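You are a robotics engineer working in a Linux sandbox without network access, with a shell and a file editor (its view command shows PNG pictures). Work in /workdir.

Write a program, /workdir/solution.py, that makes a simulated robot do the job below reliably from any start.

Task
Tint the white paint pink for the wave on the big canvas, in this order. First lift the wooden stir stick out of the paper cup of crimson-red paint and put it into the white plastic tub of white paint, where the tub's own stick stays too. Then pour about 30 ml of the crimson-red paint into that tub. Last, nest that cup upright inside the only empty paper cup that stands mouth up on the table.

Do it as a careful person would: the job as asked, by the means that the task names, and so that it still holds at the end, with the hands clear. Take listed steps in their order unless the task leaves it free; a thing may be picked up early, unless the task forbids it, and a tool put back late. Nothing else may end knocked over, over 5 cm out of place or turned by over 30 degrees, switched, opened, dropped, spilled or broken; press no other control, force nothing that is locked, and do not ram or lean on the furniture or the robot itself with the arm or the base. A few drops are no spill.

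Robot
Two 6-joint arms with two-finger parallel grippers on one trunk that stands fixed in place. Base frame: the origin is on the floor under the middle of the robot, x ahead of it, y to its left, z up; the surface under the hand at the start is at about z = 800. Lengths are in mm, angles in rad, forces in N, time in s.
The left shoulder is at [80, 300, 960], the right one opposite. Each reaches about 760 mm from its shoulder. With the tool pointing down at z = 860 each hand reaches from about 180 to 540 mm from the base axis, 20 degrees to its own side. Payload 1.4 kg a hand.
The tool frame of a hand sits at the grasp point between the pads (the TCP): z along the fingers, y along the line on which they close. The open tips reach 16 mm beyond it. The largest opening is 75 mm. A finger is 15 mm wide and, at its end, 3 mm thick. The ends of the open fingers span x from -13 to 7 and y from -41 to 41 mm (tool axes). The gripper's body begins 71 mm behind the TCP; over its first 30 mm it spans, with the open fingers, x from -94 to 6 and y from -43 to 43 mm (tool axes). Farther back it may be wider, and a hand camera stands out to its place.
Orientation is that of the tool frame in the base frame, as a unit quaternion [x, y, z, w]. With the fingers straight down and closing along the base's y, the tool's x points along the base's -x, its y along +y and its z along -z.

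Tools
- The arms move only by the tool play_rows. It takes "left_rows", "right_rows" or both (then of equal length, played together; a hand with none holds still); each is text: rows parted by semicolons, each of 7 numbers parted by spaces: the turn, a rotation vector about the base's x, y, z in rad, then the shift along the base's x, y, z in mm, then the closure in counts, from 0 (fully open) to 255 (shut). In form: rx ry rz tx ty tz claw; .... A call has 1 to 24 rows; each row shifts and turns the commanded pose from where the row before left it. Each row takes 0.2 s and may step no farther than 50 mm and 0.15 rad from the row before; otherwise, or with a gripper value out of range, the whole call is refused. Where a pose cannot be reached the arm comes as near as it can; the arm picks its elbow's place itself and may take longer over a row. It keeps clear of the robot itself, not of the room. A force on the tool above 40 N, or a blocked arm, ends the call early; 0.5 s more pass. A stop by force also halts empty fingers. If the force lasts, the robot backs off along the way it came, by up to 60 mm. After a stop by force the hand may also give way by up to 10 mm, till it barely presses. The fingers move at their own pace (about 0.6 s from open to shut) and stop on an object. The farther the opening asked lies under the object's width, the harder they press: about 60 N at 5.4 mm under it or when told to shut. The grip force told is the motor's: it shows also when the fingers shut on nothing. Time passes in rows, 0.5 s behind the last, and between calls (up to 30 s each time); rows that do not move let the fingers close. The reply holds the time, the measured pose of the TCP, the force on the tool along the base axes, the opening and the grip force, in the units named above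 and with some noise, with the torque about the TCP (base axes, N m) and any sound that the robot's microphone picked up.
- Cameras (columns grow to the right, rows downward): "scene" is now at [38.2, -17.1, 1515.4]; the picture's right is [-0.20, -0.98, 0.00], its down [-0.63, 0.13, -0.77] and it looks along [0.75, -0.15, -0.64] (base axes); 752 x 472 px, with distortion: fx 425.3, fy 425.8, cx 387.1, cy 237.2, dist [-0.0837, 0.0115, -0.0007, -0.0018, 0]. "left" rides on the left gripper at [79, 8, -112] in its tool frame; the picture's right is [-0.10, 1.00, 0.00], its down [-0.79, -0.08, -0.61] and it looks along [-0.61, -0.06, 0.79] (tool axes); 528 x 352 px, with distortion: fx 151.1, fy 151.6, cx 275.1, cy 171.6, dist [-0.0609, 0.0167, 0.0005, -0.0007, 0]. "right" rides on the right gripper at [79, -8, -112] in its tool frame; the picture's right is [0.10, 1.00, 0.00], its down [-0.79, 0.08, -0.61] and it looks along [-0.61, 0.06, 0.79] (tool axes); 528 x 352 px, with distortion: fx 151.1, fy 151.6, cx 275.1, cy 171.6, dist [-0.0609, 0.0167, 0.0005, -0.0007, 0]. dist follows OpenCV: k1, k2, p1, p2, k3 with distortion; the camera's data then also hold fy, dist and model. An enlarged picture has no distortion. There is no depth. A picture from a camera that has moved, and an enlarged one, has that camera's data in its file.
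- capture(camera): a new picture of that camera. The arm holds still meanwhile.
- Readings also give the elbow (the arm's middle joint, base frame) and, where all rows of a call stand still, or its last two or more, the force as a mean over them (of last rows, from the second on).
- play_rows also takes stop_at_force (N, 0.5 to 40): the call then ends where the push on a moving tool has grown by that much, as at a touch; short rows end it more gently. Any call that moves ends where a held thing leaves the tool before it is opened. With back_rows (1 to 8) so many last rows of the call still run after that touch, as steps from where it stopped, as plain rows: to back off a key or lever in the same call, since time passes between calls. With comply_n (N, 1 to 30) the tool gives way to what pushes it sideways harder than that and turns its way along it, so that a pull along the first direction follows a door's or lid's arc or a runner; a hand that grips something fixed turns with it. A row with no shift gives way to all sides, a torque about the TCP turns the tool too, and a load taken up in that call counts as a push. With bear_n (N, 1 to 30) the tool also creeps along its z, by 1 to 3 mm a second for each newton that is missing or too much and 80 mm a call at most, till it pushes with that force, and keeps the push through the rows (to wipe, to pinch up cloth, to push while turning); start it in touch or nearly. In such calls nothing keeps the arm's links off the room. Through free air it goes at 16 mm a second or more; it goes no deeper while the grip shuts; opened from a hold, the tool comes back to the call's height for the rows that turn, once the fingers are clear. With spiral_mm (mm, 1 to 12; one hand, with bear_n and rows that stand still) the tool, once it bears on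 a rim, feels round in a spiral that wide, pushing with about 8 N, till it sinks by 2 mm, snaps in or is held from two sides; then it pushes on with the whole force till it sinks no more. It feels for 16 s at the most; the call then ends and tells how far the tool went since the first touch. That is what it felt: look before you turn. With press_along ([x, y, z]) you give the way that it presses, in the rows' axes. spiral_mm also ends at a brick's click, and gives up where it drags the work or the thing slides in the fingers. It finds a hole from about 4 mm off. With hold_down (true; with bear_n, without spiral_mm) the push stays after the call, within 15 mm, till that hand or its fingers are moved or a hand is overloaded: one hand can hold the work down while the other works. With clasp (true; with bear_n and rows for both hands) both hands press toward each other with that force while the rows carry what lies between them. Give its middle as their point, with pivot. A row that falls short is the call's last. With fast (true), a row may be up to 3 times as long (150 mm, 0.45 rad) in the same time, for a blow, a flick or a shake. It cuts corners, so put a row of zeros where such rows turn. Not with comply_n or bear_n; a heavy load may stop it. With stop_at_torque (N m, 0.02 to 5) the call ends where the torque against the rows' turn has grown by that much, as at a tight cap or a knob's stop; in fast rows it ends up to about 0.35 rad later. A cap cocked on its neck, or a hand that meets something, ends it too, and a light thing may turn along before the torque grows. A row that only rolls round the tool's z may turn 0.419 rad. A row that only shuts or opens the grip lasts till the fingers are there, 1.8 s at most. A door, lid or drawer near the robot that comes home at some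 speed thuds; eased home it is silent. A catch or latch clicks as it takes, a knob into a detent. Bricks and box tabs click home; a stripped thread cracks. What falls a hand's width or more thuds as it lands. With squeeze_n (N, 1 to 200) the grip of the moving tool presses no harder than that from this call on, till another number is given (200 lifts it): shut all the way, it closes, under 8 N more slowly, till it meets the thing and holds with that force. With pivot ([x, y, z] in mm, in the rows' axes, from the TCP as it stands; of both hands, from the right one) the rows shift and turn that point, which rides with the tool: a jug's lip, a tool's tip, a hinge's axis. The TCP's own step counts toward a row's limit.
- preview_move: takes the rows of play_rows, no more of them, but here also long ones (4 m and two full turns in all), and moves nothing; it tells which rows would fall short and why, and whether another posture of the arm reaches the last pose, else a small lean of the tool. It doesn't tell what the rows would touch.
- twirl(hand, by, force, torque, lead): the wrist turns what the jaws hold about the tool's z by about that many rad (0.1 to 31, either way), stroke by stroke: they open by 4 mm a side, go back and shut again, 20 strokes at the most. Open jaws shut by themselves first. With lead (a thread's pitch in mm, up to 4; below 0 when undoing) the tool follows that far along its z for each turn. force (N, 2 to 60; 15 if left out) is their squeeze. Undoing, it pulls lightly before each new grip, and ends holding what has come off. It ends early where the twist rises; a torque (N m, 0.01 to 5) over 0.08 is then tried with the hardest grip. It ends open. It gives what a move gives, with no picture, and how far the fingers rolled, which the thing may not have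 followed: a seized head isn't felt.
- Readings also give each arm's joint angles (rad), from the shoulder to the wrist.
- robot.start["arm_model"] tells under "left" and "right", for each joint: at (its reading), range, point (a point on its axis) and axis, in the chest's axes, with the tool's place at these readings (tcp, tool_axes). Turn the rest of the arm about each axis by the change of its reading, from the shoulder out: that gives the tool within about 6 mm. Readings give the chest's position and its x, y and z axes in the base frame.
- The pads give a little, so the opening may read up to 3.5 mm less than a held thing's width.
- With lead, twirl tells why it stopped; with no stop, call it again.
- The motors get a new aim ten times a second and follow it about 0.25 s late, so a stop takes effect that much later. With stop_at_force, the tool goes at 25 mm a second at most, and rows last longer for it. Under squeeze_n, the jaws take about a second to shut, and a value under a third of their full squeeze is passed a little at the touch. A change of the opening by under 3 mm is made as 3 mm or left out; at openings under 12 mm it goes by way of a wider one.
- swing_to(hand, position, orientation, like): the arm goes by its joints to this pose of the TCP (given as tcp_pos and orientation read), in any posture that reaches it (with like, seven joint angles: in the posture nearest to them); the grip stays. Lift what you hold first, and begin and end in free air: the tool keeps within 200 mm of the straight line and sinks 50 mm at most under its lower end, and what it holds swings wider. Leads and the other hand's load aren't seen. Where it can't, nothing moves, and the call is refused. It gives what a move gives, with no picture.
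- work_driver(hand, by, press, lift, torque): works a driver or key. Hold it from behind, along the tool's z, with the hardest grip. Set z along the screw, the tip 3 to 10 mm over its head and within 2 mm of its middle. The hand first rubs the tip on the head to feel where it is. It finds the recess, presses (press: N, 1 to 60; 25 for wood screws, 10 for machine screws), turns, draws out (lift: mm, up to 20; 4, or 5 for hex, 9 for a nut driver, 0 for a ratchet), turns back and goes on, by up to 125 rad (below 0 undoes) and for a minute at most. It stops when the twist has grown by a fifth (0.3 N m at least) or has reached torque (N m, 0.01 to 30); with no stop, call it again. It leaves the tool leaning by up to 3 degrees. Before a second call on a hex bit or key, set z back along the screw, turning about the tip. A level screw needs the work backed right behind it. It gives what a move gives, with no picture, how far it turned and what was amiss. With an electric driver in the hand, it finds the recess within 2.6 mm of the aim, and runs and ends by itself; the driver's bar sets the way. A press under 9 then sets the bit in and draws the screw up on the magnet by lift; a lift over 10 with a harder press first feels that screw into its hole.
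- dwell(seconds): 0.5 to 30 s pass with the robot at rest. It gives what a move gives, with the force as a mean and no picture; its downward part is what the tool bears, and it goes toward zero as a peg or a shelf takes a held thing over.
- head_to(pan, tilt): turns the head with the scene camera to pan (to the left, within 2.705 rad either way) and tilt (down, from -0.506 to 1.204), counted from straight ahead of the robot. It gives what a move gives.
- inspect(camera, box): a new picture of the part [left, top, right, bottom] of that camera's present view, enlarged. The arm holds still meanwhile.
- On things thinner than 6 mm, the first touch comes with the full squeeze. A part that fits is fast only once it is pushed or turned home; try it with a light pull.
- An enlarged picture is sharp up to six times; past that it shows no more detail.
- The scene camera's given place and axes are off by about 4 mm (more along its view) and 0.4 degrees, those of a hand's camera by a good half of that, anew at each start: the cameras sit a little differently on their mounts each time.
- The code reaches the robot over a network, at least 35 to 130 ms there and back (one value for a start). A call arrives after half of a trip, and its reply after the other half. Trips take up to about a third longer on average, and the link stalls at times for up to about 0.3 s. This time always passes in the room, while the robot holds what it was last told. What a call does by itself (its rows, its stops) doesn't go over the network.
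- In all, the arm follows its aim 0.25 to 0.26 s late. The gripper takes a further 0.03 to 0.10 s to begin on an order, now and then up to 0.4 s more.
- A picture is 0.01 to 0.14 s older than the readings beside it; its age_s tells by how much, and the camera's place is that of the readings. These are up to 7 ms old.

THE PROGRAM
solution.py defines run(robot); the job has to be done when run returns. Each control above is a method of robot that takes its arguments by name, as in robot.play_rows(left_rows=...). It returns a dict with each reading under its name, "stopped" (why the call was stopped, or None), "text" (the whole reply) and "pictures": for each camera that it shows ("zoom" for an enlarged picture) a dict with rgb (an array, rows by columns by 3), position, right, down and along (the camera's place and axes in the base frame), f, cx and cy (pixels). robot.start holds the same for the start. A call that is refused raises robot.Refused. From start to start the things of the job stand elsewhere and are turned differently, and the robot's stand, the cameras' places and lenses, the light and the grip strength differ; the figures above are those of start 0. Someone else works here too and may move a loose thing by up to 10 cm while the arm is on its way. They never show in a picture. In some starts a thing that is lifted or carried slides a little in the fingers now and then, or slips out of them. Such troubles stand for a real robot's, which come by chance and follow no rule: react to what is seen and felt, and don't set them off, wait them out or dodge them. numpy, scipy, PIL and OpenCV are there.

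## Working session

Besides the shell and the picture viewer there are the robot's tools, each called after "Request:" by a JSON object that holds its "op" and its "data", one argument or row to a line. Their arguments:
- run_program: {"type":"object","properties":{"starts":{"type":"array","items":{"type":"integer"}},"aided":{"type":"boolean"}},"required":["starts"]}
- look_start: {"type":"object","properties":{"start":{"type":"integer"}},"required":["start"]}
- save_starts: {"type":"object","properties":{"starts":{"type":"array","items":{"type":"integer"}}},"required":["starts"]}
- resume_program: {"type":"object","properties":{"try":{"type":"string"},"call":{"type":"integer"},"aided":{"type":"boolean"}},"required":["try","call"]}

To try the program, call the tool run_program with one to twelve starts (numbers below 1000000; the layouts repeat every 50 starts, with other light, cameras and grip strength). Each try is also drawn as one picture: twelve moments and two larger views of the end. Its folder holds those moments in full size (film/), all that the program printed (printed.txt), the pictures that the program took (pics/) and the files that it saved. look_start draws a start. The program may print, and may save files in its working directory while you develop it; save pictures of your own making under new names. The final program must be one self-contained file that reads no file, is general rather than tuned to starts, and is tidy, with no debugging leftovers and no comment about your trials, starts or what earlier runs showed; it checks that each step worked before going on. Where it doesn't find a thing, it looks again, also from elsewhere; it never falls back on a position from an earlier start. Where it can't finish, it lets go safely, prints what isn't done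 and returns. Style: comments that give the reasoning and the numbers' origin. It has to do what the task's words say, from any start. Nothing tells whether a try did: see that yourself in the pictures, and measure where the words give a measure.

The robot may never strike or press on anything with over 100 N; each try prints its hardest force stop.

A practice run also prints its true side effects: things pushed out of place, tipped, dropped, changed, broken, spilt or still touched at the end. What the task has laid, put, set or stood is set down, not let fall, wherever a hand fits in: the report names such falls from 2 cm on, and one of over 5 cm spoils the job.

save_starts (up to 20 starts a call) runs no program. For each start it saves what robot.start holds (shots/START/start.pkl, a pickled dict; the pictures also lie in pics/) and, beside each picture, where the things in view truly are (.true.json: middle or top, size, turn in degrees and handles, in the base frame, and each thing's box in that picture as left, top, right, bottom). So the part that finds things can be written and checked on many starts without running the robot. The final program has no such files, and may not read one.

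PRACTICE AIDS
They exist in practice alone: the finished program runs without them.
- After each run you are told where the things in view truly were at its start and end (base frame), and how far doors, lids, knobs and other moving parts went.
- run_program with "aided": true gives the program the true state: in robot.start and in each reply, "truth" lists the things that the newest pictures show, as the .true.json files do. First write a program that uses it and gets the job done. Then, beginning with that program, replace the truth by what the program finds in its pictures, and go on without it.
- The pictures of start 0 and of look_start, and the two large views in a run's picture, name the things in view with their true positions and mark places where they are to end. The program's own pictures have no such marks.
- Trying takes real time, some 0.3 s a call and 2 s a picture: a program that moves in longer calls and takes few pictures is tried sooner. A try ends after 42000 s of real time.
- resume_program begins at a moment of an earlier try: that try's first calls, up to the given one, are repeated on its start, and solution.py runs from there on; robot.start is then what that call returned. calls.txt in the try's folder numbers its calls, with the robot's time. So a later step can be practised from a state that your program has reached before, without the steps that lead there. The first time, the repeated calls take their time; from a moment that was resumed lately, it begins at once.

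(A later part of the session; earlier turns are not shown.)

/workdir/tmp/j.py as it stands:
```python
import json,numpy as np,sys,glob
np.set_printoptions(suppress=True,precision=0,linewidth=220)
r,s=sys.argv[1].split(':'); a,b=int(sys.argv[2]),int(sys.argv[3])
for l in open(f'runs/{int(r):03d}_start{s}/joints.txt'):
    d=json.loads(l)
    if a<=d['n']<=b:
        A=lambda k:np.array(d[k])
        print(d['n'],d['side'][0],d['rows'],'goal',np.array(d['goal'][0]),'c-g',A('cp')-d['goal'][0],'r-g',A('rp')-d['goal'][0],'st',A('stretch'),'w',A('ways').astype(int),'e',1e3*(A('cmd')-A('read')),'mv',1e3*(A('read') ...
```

```bash
cd /workdir && sed -n 1,330p dev/f_job.py
```

```text
# ---------------------------------------------------------------- the job

WANTED_ML = 30.0
POUR_HEAD = rad(6.7)    # the paint is thick: the cup has to lean so much farther than for water
RUNNING_HIGH = 1.08     # a gain read while the paint runs, over the same gain read at rest


class Job:
    """The three steps. Each can be begun anew after a Trouble, whatever the hands hold by then."""

    def __init__(self, robot):
        self.robot = robot
        self.arms = [Arm(robot, "left"), Arm(robot, "right")]
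        self.room, self.head, self.fresh = None, None, False
        self.tub_wood = self.white = self.paint = self.origin = None
        self.poured, self.tipped = 0.0, False

    @property
    def holder(self):
        return next((arm for arm in self.arms if arm.load), None)

    def park(self, arm):
        """Out to the arm's own side, where it hides nothing from the head camera."""
        way = 1 if arm.side == "left" else -1
        place, azimuth = np.array([320.0, 430 * way, TABLE + 240]), rad(10 * way)
        if np.linalg.norm(arm.read[0] - place) > 60:
            axes = arm.load.hand(place, azimuth)[1] if arm.load else tool_axes(azimuth, rad(45))
            arm.travel((place, axes), tries=1)

    def survey(self, *kinds):
        """Finds those things, with the head turned other ways if one of them does not show."""
        if self.holder and self.holder.load.kind == "cup":
            kinds = [kind for kind in kinds if kind != "red"]
        for head in (self.head or (0.0, 0.8), (0.3, 0.7), (-0.3, 0.95), (0.0, 0.6)):
            if self.fresh and all(self.room.find(kind) for kind in kinds):
                return
            for arm in self.arms:
                self.park(arm)
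            if head != self.head:
                self.robot.head_to(pan=head[0], tilt=head[1])
                self.head = head
            self.room, self.fresh = Room(self.robot, self.room and self.room.canvas), True
        for kind in kinds:
            if not self.room.find(kind):
                raise Trouble("the %s pot was not found" % kind)

    def sight(self, arm, pot, within=15, needed=True):
        """Sets the arm's readings right by its own camera's view of a pot, so many mm off at most."""
        middle, radius = pot.ball()
        arm.rest()
        view = arm.look(middle, 0.85 * radius + within, self.room.standing(pot))
        base, axis, seen = pot.fit(view, pot.base, search=within, lean=within / 600)
        # The errors of the readings and of the head camera add up to 35 mm; more is a pot that was moved.
        offset = arm.offset + misplaced(arm.pose[0], base, axis, pot.base)
        if seen > 0.55 and axis @ UP > 0.98 and np.linalg.norm(offset) < 55:
            arm.correct(base, axis, pot.base)
        elif needed:
            raise Trouble("the %s pot is not where it was" % pot.kind)

    def arrive(self, arm, pose, pot):
        """Goes to a first view of a pot. If someone has moved it, its neighbours are not where planned."""
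        arm.travel(arm.viewpoint(arm.overhead(pose), pot, self.room.standing(pot)), tries=1)
        _, base, seen = self.room.zoom(pot)
        if seen > 0.7 and np.linalg.norm(base - pot.seen) > 8:
            raise Trouble("the %s pot was moved" % pot.kind)
        self.sight(arm, pot, 45)

    def choose(self, plan):
        """The arm that does best by plan(arm), and its plan."""
        (cost, choice), arm = min(((plan(arm), arm) for arm in self.arms), key=lambda option: option[0][0])
        if cost == np.inf:
            raise Trouble("no arm has a clear way")
        return arm, choice

    def check_load(self, arm):
        """Measures anew how the thing sits in the fingers; it may have slid, or be gone."""
        foot, axis = arm.load.place(arm.pose)
        closing, kind = arm.pose[1][:, 1], arm.load.kind
        if kind == "cup":
            foot, axis, seen = fit_held_cup(arm.look(foot + 40 * axis, 62), foot, axis, closing, arm.width)
        else:
            view, top = arm.look(foot + 70 * axis, 100), foot + STICK_L * axis
            swings = [turn(rad(angle) * closing) @ axis for angle in (0, -10, 10, -20, 20, -30, 30)]
            foot, top, seen = max((fit_stick(view, top - STICK_L * up, top, closing, STICK_L, 8.0, 0.1)
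                                   for up in swings), key=lambda fit: fit[2])
            axis = unit(top - foot)
        if seen < 0.4:
            raise Trouble("the %s does not show in the fingers" % kind)
        arm.load = Load(kind, arm.pose, foot, axis)

    def let_go(self, arm, opening):
        """Opens the fingers and draws them back from whatever stands between them."""
        self.fresh = False
        arm.open(opening)
        if arm.pose[0][2] < OVERHEAD:
            arm.go(shifted(arm.pose, -45 * arm.pose[1][:, 2] + 15 * UP), pace=12)

    def back_off(self):
        """After a Trouble: empty hands draw back, and a cup that is still held comes upright."""
        self.fresh = False
        for arm in self.arms:
            if arm.load:
                arm.shut()
            if not arm.load or arm.width < arm.load.narrowest:
                self.let_go(arm, arm.opening)
            elif arm.load.kind == "cup":
                foot, axis = arm.load.place(arm.pose)
                if axis @ UP < np.cos(rad(25)):
                    arm.go(arm.raised(turned(arm.pose, turn_onto(axis, UP), foot), 0), pace=15)

    def attempt(self, step, tries=5):
        """Runs a step till it works; tells whether it did."""
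        for again in range(tries):
            try:
                if again:
                    self.back_off()
                step()
                return True
            except (Trouble, self.robot.Refused) as trouble:
                print("Setback:", trouble)
        return False

    def prepare(self):
        for arm in self.arms:
            self.park(arm)
            arm.calibrate()

    def put_down(self):
        """Frees the hands when the job can't be finished."""
        self.back_off()
        self.survey()
        arm = self.holder
        if arm and arm.load.kind == "cup":
            self.set_cup_down(arm)
        elif arm:
            self.survey("red")
            self.stand_stick(arm, self.room.find("red"))
        for arm in self.arms:
            self.park(arm)

    # ------------------------------------------------------------ the stick

    def take_stick(self):
        cup = self.room.find("red")
        arm, goal = self.choose(lambda arm: plan_stick_grasp(arm, self.room, cup))
        arm.open(STICK_OPENING)
        self.arrive(arm, lead_in(goal)[0], cup)
        goal = plan_stick_grasp(arm, self.room, cup)[1] or goal
        foot, top = stick_ends(cup.base, cup.leans[0], cup.rest)
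        for stages in (slice(0, 2), slice(2, 4), slice(4, 5)):
            arm.reach(*lead_in(goal)[stages], within=3, pace=20)
            self.sight(arm, cup)
            foot, top, seen = fit_stick(arm.look(top - 25 * unit(top - foot), 48), foot, top,
                                        heading(cup.leans[0] + np.pi / 2), 55, 3.0, 0.03)
            if seen < 0.5:
                raise Trouble("the stick does not show")
            goal = top - STICK_GRIP * unit(top - foot), goal[1]
        arm.reach(goal, within=2.5, pace=10)
        arm.grasp("stick", foot, unit(top - foot))
        # Half way between straight up and along itself, the foot comes out through the cup's middle.
        arm.go(shifted(arm.pose, 100 * unit(UP + unit(top - foot))), pace=12)

    def stand_stick(self, arm, pot):
        self.check_load(arm)
        goal = plan_stick_set(arm, self.room, pot)[1]
        if not goal:
            raise Trouble("no clear way into the %s pot" % pot.kind)
        self.arrive(arm, goal, pot)
        self.check_load(arm)
        goal = plan_stick_set(arm, self.room, pot)[1] or goal
        arm.travel(shifted(goal, (pot.height + 12) * UP), within=3)
        arm.reach(shifted(goal, (pot.height - 35) * UP), within=3, pace=12)
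        self.sight(arm, pot)
        arm.reach(goal, tries=1, pace=10)
        self.let_go(arm, 30)

    def move_stick(self):
        self.survey("red", "tub")
        self.tub_wood = self.tub_wood or self.room.find("tub").wood
        if not self.holder and self.room.find("red").leans:
            self.take_stick()
        if self.holder:
            self.stand_stick(self.holder, self.room.find("tub"))
        self.survey("red", "tub")
        if self.room.find("red").leans or self.room.find("tub").wood < 1.25 * self.tub_wood:
            raise Trouble("the stick is not in the tub")

    # ------------------------------------------------------------ the cup

    def take_cup(self):
        cup = self.room.find("red")
        styles = grasp_styles(self.arms, self.room)[0]
        arm, goal = self.choose(lambda arm: plan_cup_grasp(arm, self.room, cup.base, styles[arm]))
        arm.open(75)
        self.arrive(arm, lead_in(goal)[0], cup)
        goal = plan_cup_grasp(arm, self.room, cup.base, grasp_styles(self.arms, self.room)[0][arm])[1]
        if not goal:
            raise Trouble("the cup is out of this arm's reach")
        arm.go(lead_in(goal)[0])
        for pose in lead_in(goal)[1:]:
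            arm.reach(pose, within=2.5, pace=12)
            self.sight(arm, cup)
        arm.grasp("cup", cup.base, UP)
        self.room.pots.remove(cup)
        self.origin = cup.base
        arm.go(shifted(goal, 20 * UP), *lead_in(goal)[1::-1], pace=10)

    def set_cup_down(self, arm):
        goal = plan_set_down(arm, self.arms, self.room, self.origin)[1]
        if not goal:
            raise Trouble("no bare spot for the cup")
        arm.travel(shifted(goal, 25 * UP), within=2.5)
        # The joints are soft: told to go 4 mm too deep, the hand only rests the cup on the table.
        arm.go(shifted(goal, -4 * UP), pace=5)
        self.let_go(arm, 75)

    def fetch_cup(self, to_pour):
        """Ends with the cup in a hand. It is set down and taken anew if the hold is bad for what is to come."""
        for again in range(6):
            if not self.holder:
                self.survey("red", "tub", "empty")
                self.take_cup()
            arm = self.holder
            self.check_load(arm)
            nests = again > 1 or plan_nest(arm, self.room, arm.load)[0] < grasp_styles(self.arms, self.room)[1]
            if nests and not (to_pour and arm.load.by_rim):
                return arm
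            self.set_cup_down(arm)
        raise Trouble("the cup keeps sliding")

    def tip(self, arm):
        """Tilts the cup over the tub, lets what is still wanted run out and rights the cup.

        Nothing is poured if the cup has slid too far; the answer tells whether it was.
        """
        tub, dry = self.room.find("tub"), tilt_leaving(self.paint - self.poured) - rad(5)
        steepest = tilt_leaving(self.paint - WANTED_ML) + POUR_HEAD + rad(6)
        plan = plan_pour(arm, self.room, steepest)[1]
        if not plan:
            raise Trouble("no clear way to pour")

        def pose(tilt):
            return pour_pose(arm.load, tub, *plan, tilt)

        def poses(begin, end):
            return [pose(tilt) for tilt in np.linspace(begin, end, 9)[1:]]

        arm.travel(arm.overhead(pose(0.0)), tries=1)
        self.check_load(arm)
        if arm.load.by_rim:
            return False
        plan = plan_pour(arm, self.room, steepest)[1] or plan
        # Only the rolled hand's camera shows the tub below it; till then the cup stays higher.
        arm.reach(*(shifted(p, 18 * UP) for p in poses(0, dry)), tries=1, pace=20)
        self.sight(arm, tub, 35)
        arm.reach(pose(dry), within=3, pace=10)
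        self.sight(arm, tub)
        self.check_load(arm)
        if arm.slack(poses(dry, steepest)).min() < -3:
            raise Trouble("the cup has swung too far to pour so")
        firm = not arm.load.by_rim
        if firm:
            self.tipped = True
            arm.go(*poses(self.meter(arm, tub, pose, dry + rad(7), steepest), dry), pace=25)
            arm.rest(1.5)
        arm.go(*poses(dry, 0), pace=20)
        return firm

    def meter(self, arm, tub, pose, tilt, steepest):
        """Watches the tub's level rise, about once a second, and gives the tilt at which it is enough.

        The cup is tilted on only while the paint runs too slowly, and the less is missing, the
        slower it should run. If the level doesn't show, the gain is reckoned from the tilt.
        """
        left, wanted = self.paint - self.poured, WANTED_ML - self.poured
        base, levels, gains = tub.base, [], [0.0, 0.0]
        arm.go(pose(tilt), pace=14)
        for _ in range(45):
            view = arm.look(tub.base + 85 * UP, 78)
            base, _, seen = fit_round(view, tub_outline, base, UP, 30.0, 1e-4, (4, 3, 2, 1.5, 1.5))
            if seen < 0.4 or np.linalg.norm(base - tub.base) > 15:
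                raise Trouble("the tub is not under the cup")
            level = crease(view, base, levels[-1] if levels else tub.level)
            if level and (levels or len(gains) < 4):
                levels.append(level)
                gains.append(tub_gain(levels[0], level) / RUNNING_HIGH)
            else:
                gains.append(max(left - cup_holds(tilt - POUR_HEAD), gains[-1]))
            missing, rate = wanted - gains[-1], (gains[-1] - gains[-3]) / 2
            if missing < rate:                  # that much runs on while the cup comes back
                break
            if rate < 0.5 + missing / 7 and tilt < steepest:
                tilt += rad(1.2)
                arm.go(pose(tilt))
            else:
                arm.rest(0.5)
        return tilt

    def measure(self, arm):
        """The tub's gain, seen with the hand over the empty cup, where it goes next, or else parked."""
        tub, azimuth = self.room.find("tub"), plan_nest(arm, self.room, arm.load)[1]
        if azimuth is not None:
            arm.travel(arm.overhead(nest_way(arm, arm.load, self.room.find("empty").base, azimuth)[0][0]), tries=1)
        view, base, seen = self.room.zoom(tub)
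        if seen > 0.75:
            tub.level = tub_level(view, base)
        else:
            self.fresh = False
            self.survey("tub", "empty")

    def pour(self):
        """Pours, has the head camera measure the tub's gain anew, and tops it up if need be."""
        self.survey("red", "tub", "empty")
        if not self.tipped:
            self.paint, self.white = cup_holds(0, self.room.find("red").level), self.room.find("tub").level
        for _ in range(7):
            self.poured = max(tub_gain(self.white, self.room.find("tub").level), 0) * self.tipped
            if self.poured > WANTED_ML - 4:
                return
            arm = self.fetch_cup(to_pour=True)
            if self.tip(arm):
                self.measure(arm)
        raise Trouble("too little paint came out")

    def lower_into(self, arm, empty):
        def aim():
            azimuth = plan_nest(arm, self.room, arm.load)[1]
            if azimuth is None:
```

```bash
cd /workdir && sed -n 326,370p dev/f_job.py; cat dev/e_plan.py; cat dev/z_dbg.py
```

```text
    def lower_into(self, arm, empty):
        def aim():
            azimuth = plan_nest(arm, self.room, arm.load)[1]
            if azimuth is None:
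                raise Trouble("the empty cup is out of this hold's reach")
            return lambda: nest_way(arm, arm.load, empty.base, azimuth)[0]

        self.arrive(arm, aim()()[0], empty)
        self.check_load(arm)
        way = aim()
        for stage in range(3):
            arm.reach(way()[stage], within=3, height=0.35, pace=10)
            self.sight(arm, empty, 15 if stage else 25, needed=stage > 0)
        arm.reach(way()[-1], within=3, tries=2, height=0.6, pace=6)
        arm.rest()
        self.let_go(arm, 75)

    def nest(self):
        self.survey()
        if not self.room.find("nested red"):
            self.survey("red", "empty")
            arm = self.fetch_cup(to_pour=False)
            self.lower_into(arm, self.room.find("empty"))
            self.survey("nested red")


def run(robot):
    job = Job(robot)
    steps = [(job.move_stick, "the stick is not in the tub"), (job.pour, "the paint is not poured"),
             (job.nest, "the cup is not nested")]
    job.attempt(job.prepare)
    while steps and job.attempt(steps[0][0]):
        steps.pop(0)
    if steps:
        job.attempt(job.put_down, 3)
        print("Not done:", "; ".join(what for _, what in steps))
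    else:
        print("Done: about %.0f ml poured." % job.poured)


# ---------------------------------------------------------------- planning

GRIP_HEIGHT = CUP_H - 15.0      # so high that the cup is nearly home when the tips meet the other rim
STICK_GRIP = 22.0               # from the stick's top: the fingers then stay above the tub's rim
STICK_OPENING = 40.0
REGRASP = 6.0                   # what it is worth to spare the cup a second grasp


def cheapest(costs, plans):
    return (costs.min(), plans[costs.argmin()]) if np.isfinite(costs).any() else (np.inf, None)


def lead_in(goal):
    """Poses on the way to a grasp: well above it for a first look, then along the fingers."""
    fingers = goal[1][:, 2]
    return [shifted(goal, -back * fingers + up * UP) for back, up in ((65, 95), (48, 38), (40, 0), (18, 0), (0, 0))]


def plan_stick_grasp(arm, room, cup):
    """A grasp of the stick's edges near its top. A stick met askew turns flat as the fingers shut."""
    foot, top = stick_ends(cup.base, cup.leans[0], cup.rest)
    along, edge = unit(top - foot), heading(cup.leans[0] + np.pi / 2)
    goals, extra = [], []
    for askew in rad(np.arange(-180, 180, 15)):
        closing = turn(askew * along) @ edge
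        for angle in rad(np.arange(20, 101, 5)):
            fingers = turn(-angle * closing) @ -along
            if abs(np.sin(askew)) < 0.75 and fingers @ heading(bearing(top - arm.kinematics.swivel)) > 0.3:
                goals.append((top - STICK_GRIP * along, np.column_stack([np.cross(closing, fingers), closing, fingers])))
                extra.append(6 * np.sin(askew) ** 2 + ((angle - rad(32)) / rad(20)) ** 2)
    things = room.everything(cup) + [cup.wall]
    return cheapest(arm.costs([lead_in(g) for g in goals], things, hand_balls(arm.side, STICK_OPENING)) + extra, goals)


def plan_stick_set(arm, room, pot):
    """The hand's pose that stands the stick on the pot's bottom, leaning a little toward the hand."""
    goals, extra = [], []
    for azimuth in arm.azimuths(pot.base):
        for slant in rad([12, 20, 26, 32]):
            for ahead, aside in ((a, b) for a in (-4, 6, 16) for b in (-22, -11, 0, 11, 22)):
                foot = pot.base + ahead * heading(azimuth) + aside * heading(azimuth + np.pi / 2) + 5 * UP
                goals.append(arm.load.hand(foot, azimuth, tilting(azimuth + np.pi, slant)))
                extra.append((aside / 40) ** 2 + 2 * abs(rad(20) - slant) + arm.swing(azimuth, pot.base) ** 2)
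    ways = [[shifted(g, up * UP) for up in (0, 20, 40, 60, 85, pot.height + 12)] for g in goals]
    balls = np.vstack([arm.load.balls, hand_balls(arm.side, 30)])
    return cheapest(arm.costs(ways, room.standing(), balls) + extra, goals)


def cup_grasp(base, azimuth, pitch, short):
    """A hand that dips by under 21 degrees grips higher, or its camera would meet the table."""
    height = GRIP_HEIGHT + 145 * max(rad(21) - pitch, 0)
    return base + height * UP - short * heading(azimuth), tool_axes(azimuth, pitch)


def grasp_styles(arms, room):
    """For each arm, pitches and depths of a grasp of the cup, rated also by how it could nest it then.

    The flatter the hand and the nearer the cup to its tips, the farther it reaches; but the tips
    have to pass the cup's middle. Also gives the cost of nesting above which a second grasp is
    the better way.
    """
    styles = [(pitch, short) for pitch in rad([19, 21, 24, 28, 33]) for short in (3, 8)]
    loads = [Load("cup", cup_grasp(0 * UP, 0, *style), 0 * UP, UP) for style in styles]
    onward = np.array([[plan_nest(arm, room, load)[0] for load in loads] for arm in arms])
    most = min(onward.min(), 30) + REGRASP
    return {arm: [(pitch, short, min(cost, most) + ((pitch - rad(26)) / rad(25)) ** 2 + short / 12)
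                  for (pitch, short), cost in zip(styles, costs)] for arm, costs in zip(arms, onward)}, most


def plan_cup_grasp(arm, room, base, styles):
    options = [(cup_grasp(base, azimuth, pitch, short), extra)
               for pitch, short, extra in styles for azimuth in arm.azimuths(base, 3)]
    goals, extra = zip(*options)
    ways = [lead_in(g) + [shifted(g, 20 * UP)] for g in goals]
    return cheapest(arm.costs(ways, room.everything(room.find("red")), hand_balls(arm.side, 75)) + extra, goals)


def nest_pose(load, base, azimuth, slant, height):
    """The hand's pose that has the cup's foot so high in or over the empty cup.

    A slant, foot first, flattens the hand for a longer reach; the part that is inside stays central.
    """
    ahead = max(CUP_H - height, 0) / 2 * np.tan(slant)
    return load.hand(base + height * UP + ahead * heading(azimuth), azimuth, tilting(azimuth + np.pi, slant))


def nest_way(arm, load, base, azimuth):
    """Two poses over the empty cup, one just inside it and one in its seat; and the last slant.

    Each has the least slant with which it is in reach and, if that allows, the hand dips by so
    many degrees that its camera shows the empty cup and, in the end, stays off the table.
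    """
    way, slants = [], rad(np.arange(-14, 21))
    for stage, back, dip in ((CUP_H + 32, 25, 16), (CUP_H + 12, 0, 14), (CUP_H - 16, 0, 10), (None, 0, 7)):
        poses = []
        for slant in slants:
            place, axes = nest_pose(load, -CUP_H * UP, azimuth, slant, CUP_H)
            on_rim = CUP_H + 3.5 - (place + axes @ [6, 0, 16])[2]
            wedged = (CUP_H * np.tan(abs(slant)) + 1.3) / (2 * CUP_FLARE + np.tan(abs(slant)))
            height = stage or max(on_rim, wedged, NESTED - 2)
            poses.append(nest_pose(load, base - back * heading(azimuth), azimuth, slant, height))
        too_flat = (rad(dip) + np.arcsin([axes[2, 2] for _, axes in poses])).clip(0)
        best = np.argmin(np.abs(slants) + 2 * too_flat + 0.06 * (4 - arm.slack(poses)).clip(0))
        way.append(poses[best])
    return way, slants[best]


def plan_nest(arm, room, load):
    empty = room.find("empty")
    if not empty:
        return np.inf, None
    azimuths = arm.azimuths(empty.base)[6:-6:2]
    ways, slants = zip(*(nest_way(arm, load, empty.base, azimuth) for azimuth in azimuths))
    costs = arm.costs(ways, room.everything(empty), hand_balls(arm.side, 75))
    return cheapest(costs + (np.array(slants) / rad(5)) ** 2, azimuths)


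def plan_set_down(arm, arms, room, near):
    """A bare spot for the held cup, chosen so that one of the arms can take it on from there."""
    steps = np.arange(-160, 161, 20.0)
    spots = near * [1, 1, 0] + np.stack(np.meshgrid(steps, steps, [TABLE]), -1).reshape(-1, 3)
    gaps = np.min([room.from_clutter(spots) + 12] + [d(spots + 60 * UP) for d in room.standing()], 0)
    (styles, most), options = grasp_styles(arms, room), []
    # If the cup has swung so that the camera would meet the table, it is set on its foot's far edge.
    slant = np.clip(rad(19) + np.arcsin(arm.load.standing[2, 2]), 0, rad(20))
    for spot in spots[gaps > 52]:
        goals = [arm.load.hand(spot + CUP_R0 * np.sin(slant) * UP, azimuth, tilting(azimuth, slant))
                 for azimuth in arm.azimuths(spot)]
        ways = [lead_in(g) + [shifted(g, up * UP) for up in (30, 60)] for g in goals]
        cost, goal = cheapest(arm.costs(ways, room.everything(), hand_balls(arm.side, 75)), goals)
        if cost < 4:
            onward = min(plan_cup_grasp(other, room, spot, styles[other])[0] for other in arms)
            options.append((cost + min(onward, most + REGRASP) + np.linalg.norm((spot - near)[:2]) / 300, goal))
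    return min(options, key=lambda option: option[0], default=(np.inf, None))


def pour_pose(load, tub, azimuth, toward, margin, tilt):
    """The hand's pose for a tilt, with the cup's lowest point `margin` mm over the tub's rim.

    The lip is a little past the tub's middle, as the last slow drops creep back along the wall.
    """
    turning = tilting(toward, tilt)
    lip, heel = (turning @ (cup_radius(h) * heading(toward) + h * UP) for h in (CUP_H, 0.0))
    place = tub.base + 18 * heading(toward) + (TUB_H + margin + max(lip[2] - heel[2], 0)) * UP
    return load.hand(place - lip, azimuth, turning)


def plan_pour(arm, room, last_tilt):
    """The hand rolls sideways. It dips only a little with that, or the cup would swing in the fingers."""
    tub = room.find("tub")
    plans, extra = [], []
    for azimuth in arm.azimuths(tub.base, 10):
        for aside in rad([-88, -80, -72, 72, 80, 88]):
            for margin in (18, 26, 36, 48):
                plans.append((azimuth, azimuth + aside, margin))
                extra.append(((abs(aside) - rad(80)) / rad(20)) ** 2 + margin / 30 + arm.swing(azimuth, tub.base) ** 2)
    ways = [[pour_pose(arm.load, tub, *plan, tilt) for tilt in np.linspace(0.4, 1, 5) * last_tilt] for plan in plans]
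    balls = np.vstack([arm.load.balls, hand_balls(arm.side, arm.width)])
    return cheapest(arm.costs(ways, room.standing(), balls) + extra, plans)


# ---------------------------------------------------------------- paint

def cup_holds(tilt, lip=CUP_H):
    """The ml in a cup tilted so, under the level that meets its lower side at the height `lip`."""
    heights = np.linspace(CUP_FLOOR, lip, 200)
    r = cup_radius(heights) - 0.4
    dry = np.clip((cup_radius(lip) - 0.4 - (lip - heights) / np.tan(max(tilt, 1e-6))) / r, -1, 1)
    return np.mean(r * r * (np.arccos(dry) - dry * np.sqrt(1 - dry * dry))) * (lip - CUP_FLOOR) / 1000


def tilt_leaving(ml):
    """The tilt at which that much paint just stays in the cup."""
    tilts = rad(np.arange(88, 0, -1.0))
    return np.interp(ml, [cup_holds(tilt) for tilt in tilts], tilts)


def tub_gain(before, after):
    return np.pi * (tub_radius((before + after) / 2) - 1) ** 2 * (after - before) / 1000


# ======== development only
import json as _json, traceback as _tb
np.set_printoptions(suppress=True, precision=1, linewidth=200)
_log = open('log.txt', 'w'); _short = []; _T = {}; _n = [0]
def L(*a): print('%3d' % _n[0], *a, file=_log, flush=True)
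def P(*a): L(*a); _short.append(' '.join(str(x) for x in a))
_D = lambda a: np.round(np.degrees(a), 1)
def _ap(g): return '%s az%.0f p%.0f' % (g[0], _D(bearing(g[1][:, 2])), _D(np.arcsin(-g[1][2, 2])))
class _Spy:
    def __init__(s, r): s._r = r; s.start = r.start; s.Refused = r.Refused
    def __getattr__(s, k):
        f = getattr(s._r, k)
        def g(**kw):
            r = f(**kw); _n[0] += 1
            for t in r.get('truth') or []:
                if isinstance(t, dict) and 'centre' in t and 'upturned' not in t['name']:
                    o = _T.get(t['name'])
                    if t['name'] == 'magenta paint cup':
                        _T['cup'] = t
                        if k == 'dwell' and kw['seconds'] > 3: _T['tilt'] = t['tilt']
                    if o and np.linalg.norm(np.subtract(o['centre'], t['centre'])) > 2.5: L('   TRUTH', t['name'], t['centre'], t.get('yaw'), t.get('tilt'), t.get('foot_top_z'))
                    if not o or np.linalg.norm(np.subtract(o['centre'], t['centre'])) > 2.5: _T[t['name']] = t
            if r.get('stopped'): P('STOPPED', r['stopped'])
            x = [q for q in r if q not in s.start and 'joints allow' not in q and q != 'truth' and 'mean' not in q and 'times' not in q and q != 'taken']
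            if x: L('   NOTE', {k: str(r[k])[:150] for k in x})
            return r
        return g
def _wrap(cls, name, after):
    f = getattr(cls, name)
    def g(s, *a, **k):
        r = f(s, *a, **k); after(r, s, *a, **k); return r
    setattr(cls, name, g)
_wrap(Arm, 'reach', lambda r, s, *p, **k: L('reach', s.side[0], _ap(p[-1]), 'miss', s.pose[0] - p[-1][0], 'tw', _D(turn_vector(s.pose[1] @ p[-1][1].T)), 'lead', s.lead[0], 'slack %.0f' % s.slack([s.pose])[0]))
_wrap(Arm, 'correct', lambda r, s, seen, ax, base: L('  sight', seen - base, 'ax', _D(ax[:2]), 'off', s.offset, 'twist', _D(turn_vector(s.twist)), 'tcp-base', s.pose[0] - base))
_wrap(Arm, 'calibrate', lambda r, s: L('mount', s.mount))
_wrap(Arm, 'shut', lambda r, s: (L if s.load else P)('shut', s.side[0], s.width, _ap(s.pose)))
_wrap(Job, 'check_load', lambda r, s, a: L('  load', a.load.kind, a.load.foot, _D(np.arcsin(a.load.axis[1:])), 'w', a.width))
_wrap(Job, 'survey', lambda r, s, *k: L('survey', [(p.kind, p.base[:2].round().tolist(), _D(p.leans).tolist(), p.level and round(float(p.level), 1), int(getattr(p, 'wood', 0))) for p in s.room.pots]))
_G = []
_tg = tub_gain
def tub_gain(a, b):
    g = _tg(a, b); _G.append(int(round(g))); return g
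_m = Job.meter
def _meter(s, *a):
    _G.clear(); r = _m(s, *a); P('meter: paint %.0f poured %.0f tilt %.1f (nom %.1f) true %s' % (s.paint, s.poured, _D(r), _D(a[-1]) - 6, _T.get('cup', {}).get('tilt')), *_G); return r
Job.meter = _meter
_wrap(Job, 'pour', lambda r, s: P('poured %.1f' % s.poured))
_J = open('joints.txt', 'w'); _pl = Arm.play
def _play(s, cmds, **o):
    before = s.kinematics.solve([s.read])[0][0]; cb = s.kinematics.solve([s.command])[0][0]
    _pl(s, cmds, **o)
    q, st = s.kinematics.solve([cmds[-1], s.read])
    print(_json.dumps(dict(n=_n[0], side=s.side, load=s.load and s.load.kind, rows=len(cmds), before=before.tolist(), cb=cb.tolist(), cmd=q[0].tolist(), read=q[1].tolist(), stretch=st.tolist(), ways=s.ways.tolist(), lead=np.r_[s.lead].tolist(), cp=cmds[-1][0].tolist(), rp=s.read[0].tolist(), goal=_T.get('goal'), j=s.reply[s.side + '_joint angles'], short=s.command is s.read)), file=_J, flush=True)
Arm.play = _play
_af = Arm.against_friction
def _against(s, pose, b, a): _T['goal'] = [pose[0].tolist(), a.tolist()]; return _af(s, pose, b, a)
Arm.against_friction = _against
_rel = Arm.open
def _release(s, o):
    if s.load: f, a = s.load.place(s.pose); P('release', s.load.kind, f, 'tilt', _D(np.arccos(a[2])))
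    if s.load and _T.get('cup') and s.load.kind == 'cup': P('  true', _T['cup']['centre'], _T['cup']['tilt'], _T['cup']['foot_top_z'])
    _rel(s, o)
Arm.open = _release
for _name in ('fit_round', 'fit_stick'):
    def _mk(f, name):
        def g(*a, **k):
            r = f(*a, **k)
            if r[2] < 0.8 and 'screens' in a[0]: L('   weak', name, round(r[2], 2))
            return r
        return g
    globals()[_name] = _mk(globals()[_name], _name)
_ti = Trouble.__init__
def _tinit(s, *a): P('TROUBLE', _n[0], *a); _ti(s, *a)
Trouble.__init__ = _tinit
_Job = Job.__init__
def _jinit(s, r): _Job(s, r); _T['job'] = s
Job.__init__ = _jinit
_run = run
def run(robot):
    try: _run(_Spy(robot))
    except Exception: L(_tb.format_exc()); P(_tb.format_exc()[-300:])
    print('\n'.join(_short))
```

```bash
cd /workdir && cat runs/039_start53/log.txt | cut -c1-260 | tail -90; ls runs/039_start53 | head -20
```

```text
174    NOTE {'stops so far': '1, the hardest at 40 N'}
174 shut l 60.4 [726.1  85.  934.2] az-28 p29
175    NOTE {'stops so far': '1, the hardest at 40 N'}
176    TRUTH magenta paint cup [712.0, 95.0, 906.0] 89.0 16 [856.0, 956.0]
176    TRUTH empty paper cup [734.0, 89.0, 846.0] -49.0 29 [789.0, 904.0]
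176 STOPPED stopped in row 5 (left hand): the force on the tool passed its limit at 40 N (the readings are from after the stop); the commanded pose is now the measured one
176    NOTE {'stops so far': '2, the hardest at 40 N', 'stopped in row 5 (left hand)': 'the force on the tool passed its limit at 40 N (the readings are from after the stop); the commanded pose is now the measured one'}
176 TROUBLE 176 stopped in row 5 (left hand): the force on the tool passed its limit at 40 N (the readings are from after the stop); the commanded pose is now the measured one
177    TRUTH magenta paint cup [714.0, 94.0, 904.0] 89.0 18 [854.0, 955.0]
177    NOTE {'stops so far': '2, the hardest at 40 N'}
177 shut l 60.6 [708.6  87.6 926.9] az-29 p34
178    NOTE {'stops so far': '2, the hardest at 40 N'}
179    TRUTH magenta paint cup [668.0, 105.0, 965.0] 89.0 23 [912.0, 1018.0]
179    TRUTH empty paper cup [760.0, 77.0, 839.0] -44.0 0 [800.0, 878.0]
179 STOPPED stopped in row 7 (left hand): the force on the tool passed its limit at 40 N (the readings are from after the stop); the commanded pose is now the measured one
179    NOTE {'stops so far': '3, the hardest at 40 N', 'stopped in row 7 (left hand)': 'the force on the tool passed its limit at 40 N (the readings are from after the stop); the commanded pose is now the measured one'}
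179 TROUBLE 179 stopped in row 7 (left hand): the force on the tool passed its limit at 40 N (the readings are from after the stop); the commanded pose is now the measured one
180    TRUTH magenta paint cup [670.0, 104.0, 963.0] 89.0 23 [910.0, 1016.0]
180    NOTE {'stops so far': '3, the hardest at 40 N'}
180 shut l 60.4 [667.   98.8 987.3] az-30 p39
181    NOTE {'stops so far': '3, the hardest at 40 N'}
182    TRUTH magenta paint cup [644.0, 110.0, 951.0] 88.0 29 [896.0, 1006.0]
182 STOPPED stopped in row 3 (left hand): the force on the tool passed its limit at 40 N (the readings are from after the stop); the commanded pose is now the measured one
182    NOTE {'stops so far': '4, the hardest at 40 N', 'stopped in row 3 (left hand)': 'the force on the tool passed its limit at 40 N (the readings are from after the stop); the commanded pose is now the measured one'}
182 TROUBLE 182 stopped in row 3 (left hand): the force on the tool passed its limit at 40 N (the readings are from after the stop); the commanded pose is now the measured one
183    TRUTH magenta paint cup [654.0, 108.0, 966.0] 88.0 26 [912.0, 1020.0]
183    NOTE {'stops so far': '4, the hardest at 40 N'}
183 shut l 60.4 [650.3 101.7 978.6] az-32 p43
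184    TRUTH magenta paint cup [651.0, 109.0, 954.0] 88.0 28 [900.0, 1009.0]
184    NOTE {'stops so far': '4, the hardest at 40 N'}
185    TRUTH magenta paint cup [621.0, 116.0, 978.0] 87.0 31 [922.0, 1033.0]
185    NOTE {'stops so far': '4, the hardest at 40 N'}
186    TRUTH magenta paint cup [618.0, 117.0, 980.0] 87.0 32 [924.0, 1036.0]
186 STOPPED stopped in row 2 (left hand): the force on the tool passed its limit at 40 N (the readings are from after the stop); the commanded pose is now the measured one
186    NOTE {'stops so far': '5, the hardest at 40 N', 'stopped in row 2 (left hand)': 'the force on the tool passed its limit at 40 N (the readings are from after the stop); the commanded pose is now the measured one'}
186 TROUBLE 186 stopped in row 2 (left hand): the force on the tool passed its limit at 40 N (the readings are from after the stop); the commanded pose is now the measured one
187    TRUTH magenta paint cup [616.0, 118.0, 965.0] 87.0 34 [909.0, 1021.0]
187    NOTE {'stops so far': '5, the hardest at 40 N'}
187 shut l 60.4 [618.6 111.4 983.8] az-34 p49
188    NOTE {'stops so far': '5, the hardest at 40 N'}
189    TRUTH magenta paint cup [581.0, 127.0, 972.0] 86.0 40 [915.0, 1030.0]
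189    NOTE {'stops so far': '5, the hardest at 40 N'}
190    TRUTH magenta paint cup [481.0, 270.0, 1020.0] 107.0 25 [966.0, 1075.0]
190    NOTE {'stops so far': '5, the hardest at 40 N'}
191    TRUTH magenta paint cup [332.0, 410.0, 994.0] 127.0 20 [944.0, 1043.0]
191    NOTE {'stops so far': '5, the hardest at 40 N'}
191 TROUBLE 191 the left arm fell short
192    NOTE {'stops so far': '5, the hardest at 40 N'}
192 shut l 60.4 [ 309.1  429.1 1008.5] az9 p35
193    NOTE {'stops so far': '5, the hardest at 40 N'}
194    NOTE {'stops so far': '5, the hardest at 40 N'}
194 shut l 60.4 [ 309.   429.1 1008.4] az9 p35
195    NOTE {'stops so far': '5, the hardest at 40 N'}
203 survey [('empty', [746.0, 75.0], [], 26.2, 0), ('other', [714.0, -66.0], [182.0], 38.6, 0), ('other', [837.0, -87.0], [166.0], 40.2, 0), ('other', [416.0, 522.0], [], None, 0), ('other', [937.0, -113.0], [152.0], 46.4, 0), ('other', [774.0, -71.0], [], Non
204    TRUTH magenta paint cup [457.0, 172.0, 975.0] 88.0 18 [923.0, 1026.0]
204    NOTE {'stops so far': '5, the hardest at 40 N'}
205    TRUTH magenta paint cup [573.0, -70.0, 927.0] 48.0 23 [873.0, 981.0]
205    NOTE {'stops so far': '5, the hardest at 40 N'}
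206    TRUTH magenta paint cup [579.0, -77.0, 846.0] 47.0 41 [786.0, 906.0]
206    NOTE {'stops so far': '5, the hardest at 40 N'}
207    TRUTH magenta paint cup [579.0, -71.0, 857.0] 49.0 40 [798.0, 916.0]
207    NOTE {'stops so far': '5, the hardest at 40 N'}
208    TRUTH magenta paint cup [583.0, -75.0, 871.0] 49.0 39 [812.0, 930.0]
208    NOTE {'stops so far': '5, the hardest at 40 N'}
208 TROUBLE 208 the left arm fell short
209    NOTE {'stops so far': '5, the hardest at 40 N'}
209 shut l 59.8 [567.9 -90.2 879.9] az-68 p29
210    NOTE {'stops so far': '5, the hardest at 40 N'}
211    NOTE {'stops so far': '5, the hardest at 40 N'}
211 shut l 59.8 [567.9 -90.3 880. ] az-68 p29
212    NOTE {'stops so far': '5, the hardest at 40 N'}
213    TRUTH magenta paint cup [579.0, -72.0, 971.0] 49.0 40 [912.0, 1031.0]
213    NOTE {'stops so far': '5, the hardest at 40 N'}
214    TRUTH magenta paint cup [452.0, 168.0, 984.0] 87.0 40 [926.0, 1042.0]
214    NOTE {'stops so far': '5, the hardest at 40 N'}
215    TRUTH magenta paint cup [334.0, 403.0, 1018.0] 126.0 43 [963.0, 1072.0]
215    NOTE {'stops so far': '5, the hardest at 40 N'}
215 reach l [ 320.  430. 1040.] az10 p28 miss [ -0.   -3.3 -16.9] tw [-4.9  2.5 -0.7] lead [ 8.5  0.4 20. ] slack 149
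223 survey [('empty', [746.0, 75.0], [], 26.6, 0), ('other', [714.0, -66.0], [182.0], 38.6, 0), ('other', [837.0, -87.0], [166.0], 40.2, 0), ('other', [443.0, 541.0], [], None, 0), ('other', [937.0, -113.0], [152.0], 46.5, 0), ('other', [774.0, -71.0], [], Non
224    TRUTH magenta paint cup [453.0, 171.0, 989.0] 87.0 40 [931.0, 1047.0]
224    NOTE {'stops so far': '5, the hardest at 40 N'}
225    TRUTH magenta paint cup [569.0, -64.0, 944.0] 48.0 46 [884.0, 1004.0]
225    NOTE {'stops so far': '5, the hardest at 40 N'}
226    TRUTH magenta paint cup [584.0, -76.0, 859.0] 48.0 43 [798.0, 920.0]
226    NOTE {'stops so far': '5, the hardest at 40 N'}
227    TRUTH magenta paint cup [579.0, -74.0, 858.0] 48.0 43 [798.0, 918.0]
227    NOTE {'stops so far': '5, the hardest at 40 N'}
228    TRUTH magenta paint cup [581.0, -75.0, 866.0] 48.0 42 [807.0, 926.0]
228    NOTE {'stops so far': '5, the hardest at 40 N'}
228 TROUBLE 228 the left arm fell short
calls.txt
film
film.png
joints.txt
log.txt
pics
printed.txt
solution.py
```

```bash
cd /workdir && grep -v NOTE runs/039_start53/log.txt | cut -c1-230 | awk '$1>=140 && $1<=176'; sed -n 145,178p runs/039_start53/calls.txt | cut -c1-220; python3 tmp/j.py 039:53 140 192
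```

```text
142    weak fit_round 0.79
144    weak fit_round 0.79
146    weak fit_round 0.74
147    TRUTH magenta paint cup [488.0, -167.0, 972.0] 85.0 64 [915.0, 1029.0]
148    weak fit_round 0.7
149    TRUTH magenta paint cup [489.0, -168.0, 975.0] 87.0 66 [918.0, 1032.0]
150    weak fit_round 0.66
151    TRUTH magenta paint cup [488.0, -167.0, 971.0] 88.0 67 [915.0, 1027.0]
152    weak fit_round 0.71
154    weak fit_round 0.74
154 meter: paint 84 poured 0 tilt 66.4 (nom 65.0) true 67 0 1 2 2 4 7 7 13 16 21 22 24 24 23 25 28 32
155    TRUTH magenta paint cup [484.0, -164.0, 970.0] 72.0 45 [911.0, 1030.0]
157    TRUTH magenta paint cup [468.0, -175.0, 962.0] 66.0 1 [921.0, 1002.0]
158    TRUTH magenta paint cup [467.0, -175.0, 975.0] 66.0 2 [935.0, 1016.0]
159    TRUTH magenta paint cup [703.0, 76.0, 937.0] 100.0 8 [892.0, 981.0]
159 reach l [ 711.3   86.3 1005. ] az-18 p29 miss [0.7 0.9 5.7] tw [-1.  -0.3  0.3] lead [ 1.6 -1.   4.9] slack 7
160 poured 32.3
160 survey [('other', [714.0, -66.0], [184.0], 38.6, 0), ('empty', [745.0, 77.0], [], 26.8, 0), ('other', [837.0, -87.0], [166.0], 40.4, 0), ('other', [937.0, -114.0], [152.0], 46.4, 0), ('tub', [449.0, -183.0], [108.0], 67.8, 292
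160 survey [('other', [714.0, -66.0], [184.0], 38.6, 0), ('empty', [745.0, 77.0], [], 26.8, 0), ('other', [837.0, -87.0], [166.0], 40.4, 0), ('other', [937.0, -114.0], [152.0], 46.4, 0), ('tub', [449.0, -183.0], [108.0], 67.8, 292
161    TRUTH magenta paint cup [705.0, 75.0, 952.0] 100.0 7 [908.0, 997.0]
161   load cup [52.2  0.2 37.6] [ -0.1 -28.5] w 60.4
162    TRUTH magenta paint cup [678.0, 86.0, 1039.0] 99.0 8 [994.0, 1084.0]
162 reach l [ 646.9  108.8 1005.8] az-18 p28 miss [ 2.   0.7 -7.6] tw [0.4 1.3 0.3] lead [ 0.  -1.6 11. ] slack 67
164    TRUTH magenta paint cup [658.0, 93.0, 971.0] 99.0 5 [927.0, 1014.0]
165    weak fit_round 0.08
165   sight [23.8 28.7  7.1] ax [-2.7 -4. ] off [ -8.1   2.8 -29.5] twist [ 2.7  5.8 -0.2] tcp-base [-110.2   17.2  195.1]
166   load cup [51.3  0.2 38.8] [ -0.  -28.4] w 60.4
167    TRUTH magenta paint cup [731.0, 91.0, 943.0] 89.0 1 [902.0, 983.0]
168    TRUTH magenta paint cup [736.0, 91.0, 956.0] 89.0 3 [914.0, 997.0]
169    TRUTH magenta paint cup [734.0, 93.0, 955.0] 89.0 2 [914.0, 995.0]
169 reach l [714.2  93.2 973.6] az-28 p28 miss [0.7 0.9 6.4] tw [ 0.2 -0.4  0.2] lead [ 1.9 -0.6 10.7] slack 12
171   sight [ 5.3 -0.7  1.1] ax [ 0.1 -0.4] off [-13.5   4.8 -30.8] twist [ 2.3  5.7 -0.2] tcp-base [-35.5  19.1 178.6]
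172    TRUTH magenta paint cup [749.0, 87.0, 917.0] 90.0 0 [878.0, 957.0]
173    TRUTH magenta paint cup [732.0, 92.0, 908.0] 90.0 14 [859.0, 957.0]
173    TRUTH empty paper cup [744.0, 87.0, 846.0] -50.0 23 [793.0, 899.0]
173 STOPPED stopped in row 3 (left hand): the force on the tool passed its limit at 40 N (the readings are from after the stop); the commanded pose is now the measured one
173 TROUBLE 173 stopped in row 3 (left hand): the force on the tool passed its limit at 40 N (the readings are from after the stop); the commanded pose is now the measured one
174    TRUTH empty paper cup [741.0, 88.0, 845.0] -48.0 16 [795.0, 894.0]
174 shut l 60.4 [726.1  85.  934.2] az-28 p29
176    TRUTH magenta paint cup [712.0, 95.0, 906.0] 89.0 16 [856.0, 956.0]
176    TRUTH empty paper cup [734.0, 89.0, 846.0] -49.0 29 [789.0, 904.0]
176 STOPPED stopped in row 5 (left hand): the force on the tool passed its limit at 40 N (the readings are from after the stop); the commanded pose is now the measured one
176 TROUBLE 176 stopped in row 5 (left hand): the force on the tool passed its limit at 40 N (the readings are from after the stop); the commanded pose is now the measured one
145 179.8 s play_rows
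146 179.9 s inspect
147 181.0 s play_rows
148 181.1 s inspect
149 182.1 s play_rows
150 182.2 s inspect
151 183.3 s play_rows
152 183.4 s inspect
153 184.6 s dwell
154 184.7 s inspect
155 186.7 s play_rows
156 188.8 s dwell
157 192.8 s play_rows
158 193.9 s play_rows
159 199.2 s play_rows
160 199.3 s inspect
161 199.6 s inspect
162 204.3 s play_rows
163 204.4 s inspect
164 206.5 s dwell
165 206.6 s inspect
166 207.1 s inspect
167 210.4 s play_rows
168 211.6 s play_rows
169 212.6 s play_rows
170 214.3 s dwell
171 214.4 s inspect
172 216.7 s play_rows
173 217.7 s play_rows
174 218.7 s play_rows
175 219.5 s play_rows
176 221.1 s play_rows
177 221.8 s play_rows
178 222.6 s play_rows
145 l 2 goal [ 443. -186. 1005.] c-g [ 2. -3.  7.] r-g [1. 0. 3.] st [63. 65.] w [-1  1 -1 -1  1  1] e [ -3.  12. -19. -18.  14.  12.] mv [ -3.   7.  -2. -10.  13.  17.] 
147 l 2 goal [ 443. -186. 1004.] c-g [ 2. -3.  7.] r-g [ 0. -0.  4.] st [63. 65.] w [-1  1 -1 -1  1  1] e [ -2.  13. -16. -17.  13.  12.] mv [ -5.   7.  -2. -14.  14.  22.] 
149 l 2 goal [ 442. -186. 1003.] c-g [ 2. -3.  7.] r-g [ 1. -1.  8.] st [63. 64.] w [-1  1 -1 -1  1  1] e [ -2.  12. -10. -10.  10.   8.] mv [ -4.   8.  -6. -23.  15.  26.] 
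151 l 2 goal [ 442. -187. 1002.] c-g [ 0.  1. -2.] r-g [1. 0. 4.] st [66. 65.] w [-1  1  1  1  1  1] e [ -2.   9.   7. -10.   9.  11.] mv [-3. 10.  3. -1. 13. 19.] 
155 l 7 goal [ 447. -181. 1016.] c-g [ 2.  3. 12.] r-g [1. 0. 1.] st [65. 65.] w [ 1 -1  1  1 -1 -1] e [  3. -21.   4.  -3.  -1.  -3.] mv [  72. -108.   -2.  185. -239. -344.] 
157 l 17 goal [ 447. -181. 1016.] c-g [ 2.  1. 14.] r-g [1. 1. 1.] st [85. 84.] w [ 1 -1  1 -1 -1 -1] e [  5. -18.   6. -25. -12.  -4.] mv [ 177. -124.  146.  -67. -546. -608.] 
158 l 2 goal [ 448. -180. 1032.] c-g [ 3.  1. 19.] r-g [ 0.  0. -1.] st [76. 78.] w [ 1 -1 -1  1 -1 -1] e [  4. -20. -18.  -1.  -2.   0.] mv [  2.  -9. -41.  48.  -2.  -5.] 
159 l 23 goal [ 705.   68. 1032.] c-g [4. 2. 3.] r-g [1. 1. 6.] st [7. 7.] w [ 1  1 -1  1  1 -1] e [  2.  16. -18.   1.   5.  -3.] mv [ 555.  423. -779.  383.  -18.  -74.] 
162 l 6 goal [ 640.   91. 1033.] c-g [ 1.  2. 10.] r-g [ 2.  1. -8.] st [71. 67.] w [ 1 -1  1 -1  1  1] e [  1. -36.  27. -42.   4.   4.] mv [  -1. -383.  694. -283.    5.    6.] 
167 l 12 goal [ 722.   90. 1003.] c-g [ 1. -0.  4.] r-g [-4. -1. -6.] st [16. 18.] w [ 1  1 -1  1 -1  1] e [  5.  10. -35.  -5. -10.   8.] mv [  63.  374. -510.  106. -175.  178.] 
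168 l 3 goal [ 722.   90. 1003.] c-g [4. 1. 6.] r-g [ 2. -0.  7.] st [13. 14.] w [ 1  1 -1  1 -1  1] e [  3.  11. -10.  -5.  -3.   5.] mv [  5.  18. -63.  13. -10.   7.] 
169 l 2 goal [ 722.   90. 1003.] c-g [4. 2. 4.] r-g [1. 1. 6.] st [12. 12.] w [ 1  1 -1  1  1  1] e [ 3. 11. -6. -9.  0.  3.] mv [ -2.  10. -30.  39.  12.   1.] 
172 l 6 goal [746.  79. 984.] c-g [ 3. -3.  6.] r-g [ 5. -1. 20.] st [6. 5.] w [-1  1 -1 -1  1 -1] e [-2.  8. 18. -0. -0. -1.] mv [  -9.  139. -152.  -99.    4.  -15.] 
174 l 1 goal [746.  79. 984.] c-g [ -7.   2. -20.] r-g [ -6.   1. -19.] st [6. 6.] w [-1 -1  1  1 -1 -1] e [ 1.  0.  2.  2. -1.  0.] mv [-1. -0. -2. -2.  1. -0.] 
175 r 1 goal [746.  79. 984.] c-g [-426. -509.   56.] r-g [-427. -508.   55.] st [202. 203.] w [-1 -1  1 -1  1 -1] e [ 3.  1. -2. -4. -3.  1.] mv [ 1. -1.  0. -2. -2.  1.] 
177 l 1 goal [ 714.   88. 1037.] c-g [  8.  -5. -65.] r-g [  8.  -6. -79.] st [6. 6.] w [-1 -1 -1  1 -1 -1] e [  0. -27.  15. -11.   0.   1.] mv [ -0.  27. -15.  11.  -0.  -1.] 
178 r 1 goal [ 714.   88. 1037.] c-g [-394. -519.    3.] r-g [-396. -518.    2.] st [202. 203.] w [-1 -1  1 -1  1 -1] e [ 3.  1. -2. -4. -3.  1.] mv [0. 0. 0. 0. 0. 0.] 
180 l 1 goal [ 688.   94. 1040.] c-g [ -7.  -0. -14.] r-g [ -7.  -0. -22.] st [5. 5.] w [-1 -1 -1  1 -1 -1] e [ 0. -6. -9.  0. -2. -0.] mv [-0.  6.  9. -0.  2.  0.] 
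181 r 1 goal [ 688.   94. 1040.] c-g [-368. -524.   -0.] r-g [-369. -524.   -1.] st [202. 203.] w [-1 -1  1 -1  1 -1] e [ 3.  1. -2. -4. -3.  1.] mv [0. 0. 0. 0. 0. 0.] 
183 l 1 goal [ 666.   99. 1042.] c-g [ -7.  -1. -37.] r-g [ -2.  -2. -32.] st [5. 5.] w [-1 -1  1  1 -1 -1] e [-1.  3. -4. 26. -2.  1.] mv [  1.  -3.   4. -26.   2.  -1.] 
184 r 1 goal [ 666.   99. 1042.] c-g [-347. -529.   -2.] r-g [-348. -528.   -3.] st [202. 203.] w [-1 -1  1 -1  1 -1] e [ 3.  1. -2. -4. -3.  1.] mv [0. 0. 0. 0. 0. 0.] 
185 l 4 goal [ 644.  104. 1043.] c-g [-6. -2.  8.] r-g [ -8.   1. -13.] st [2. 6.] w [-1 -1  1  1 -1 -1] e [  -2.   28. -115.   46.   -5.    0.] mv [  1. -79.  20. 121.  -4.   0.] 
187 l 1 goal [ 485.  265. 1051.] c-g [ 147. -157.  -33.] r-g [ 148. -158.  -36.] st [5. 5.] w [ 1 -1  1 -1  1 -1] e [  2.  -1. -10.  11.  -0.  -1.] mv [ -2.   1.  10. -11.   0.   1.] 
188 r 1 goal [ 485.  265. 1051.] c-g [-165. -695.  -11.] r-g [-166. -695.  -12.] st [202. 203.] w [-1 -1  1 -1  1 -1] e [ 3.  1. -2. -4. -3.  1.] mv [0. 0. 0. 0. 0. 0.] 
189 l 4 goal [ 612.  113. 1045.] c-g [-4.  4.  7.] r-g [-10.   3. -19.] st [2. 5.] w [ 1 -1  1  1  1 -1] e [   3.   15. -110.   30.    2.   -0.] mv [  2. -51.  -1. 138.  -0.   1.] 
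190 l 14 goal [ 468.  271. 1048.] c-g [-3.  1.  6.] r-g [ -8.   1. -27.] st [165. 171.] w [ 1 -1  1 -1 -1  1] e [  1. -47. -30. -16.   3.  -0.] mv [ 252. -940. 1400. -587.   72.  -28.] 
191 l 14 goal [ 334.  425. 1071.] c-g [-4. -1.  2.] r-g [-11.  -1. -32.] st [246. 257.] w [ 1 -1  1  1 -1  1] e [ -7. -29. -50. -26.  -6. -32.] mv [ 692. -549.  413.  -17. -327.  160.] 
192 l 1 goal [ 334.  425. 1071.] c-g [-4. -1.  2.] r-g [-11.  -1. -32.] st [246. 257.] w [ 1 -1  1  1 -1  1] e [ -7. -29. -50. -26.  -6. -32.] mv [0. 0. 0. 0. 0. 0.] 
```

```bash
cd /workdir && cp solution.py tmp/solution_dbg.py && cat > solution.py <<'EOF'
import numpy as np
def show(tag, r):
    cup = [t for t in r.get('truth') or [] if isinstance(t, dict) and t.get('name') == 'magenta paint cup']
    print(tag, r['time'], r['left_tcp_pos'], r['left_force'], r['left_joint angles'], cup and (cup[0]['centre'], cup[0]['tilt']))
def run(robot):
    show('start', robot.start)
    for i in range(5):
        show('cap', robot.capture(camera='left'))
    for i in range(4):
        show('dwell', robot.dwell(seconds=0.5))
    rows = '; '.join('0 0 0 %f %f 0 255' % (-65 * s, 23 * s) for s in (0.07, 0.2, 0.23, 0.23, 0.2, 0.07))
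    show('back', robot.play_rows(left_rows=rows))
    for i in range(10):
        show('cap', robot.capture(camera='left'))
    for i in range(3):
        show('dwell', robot.dwell(seconds=0.5))
EOF
```

```text
(no output)
```

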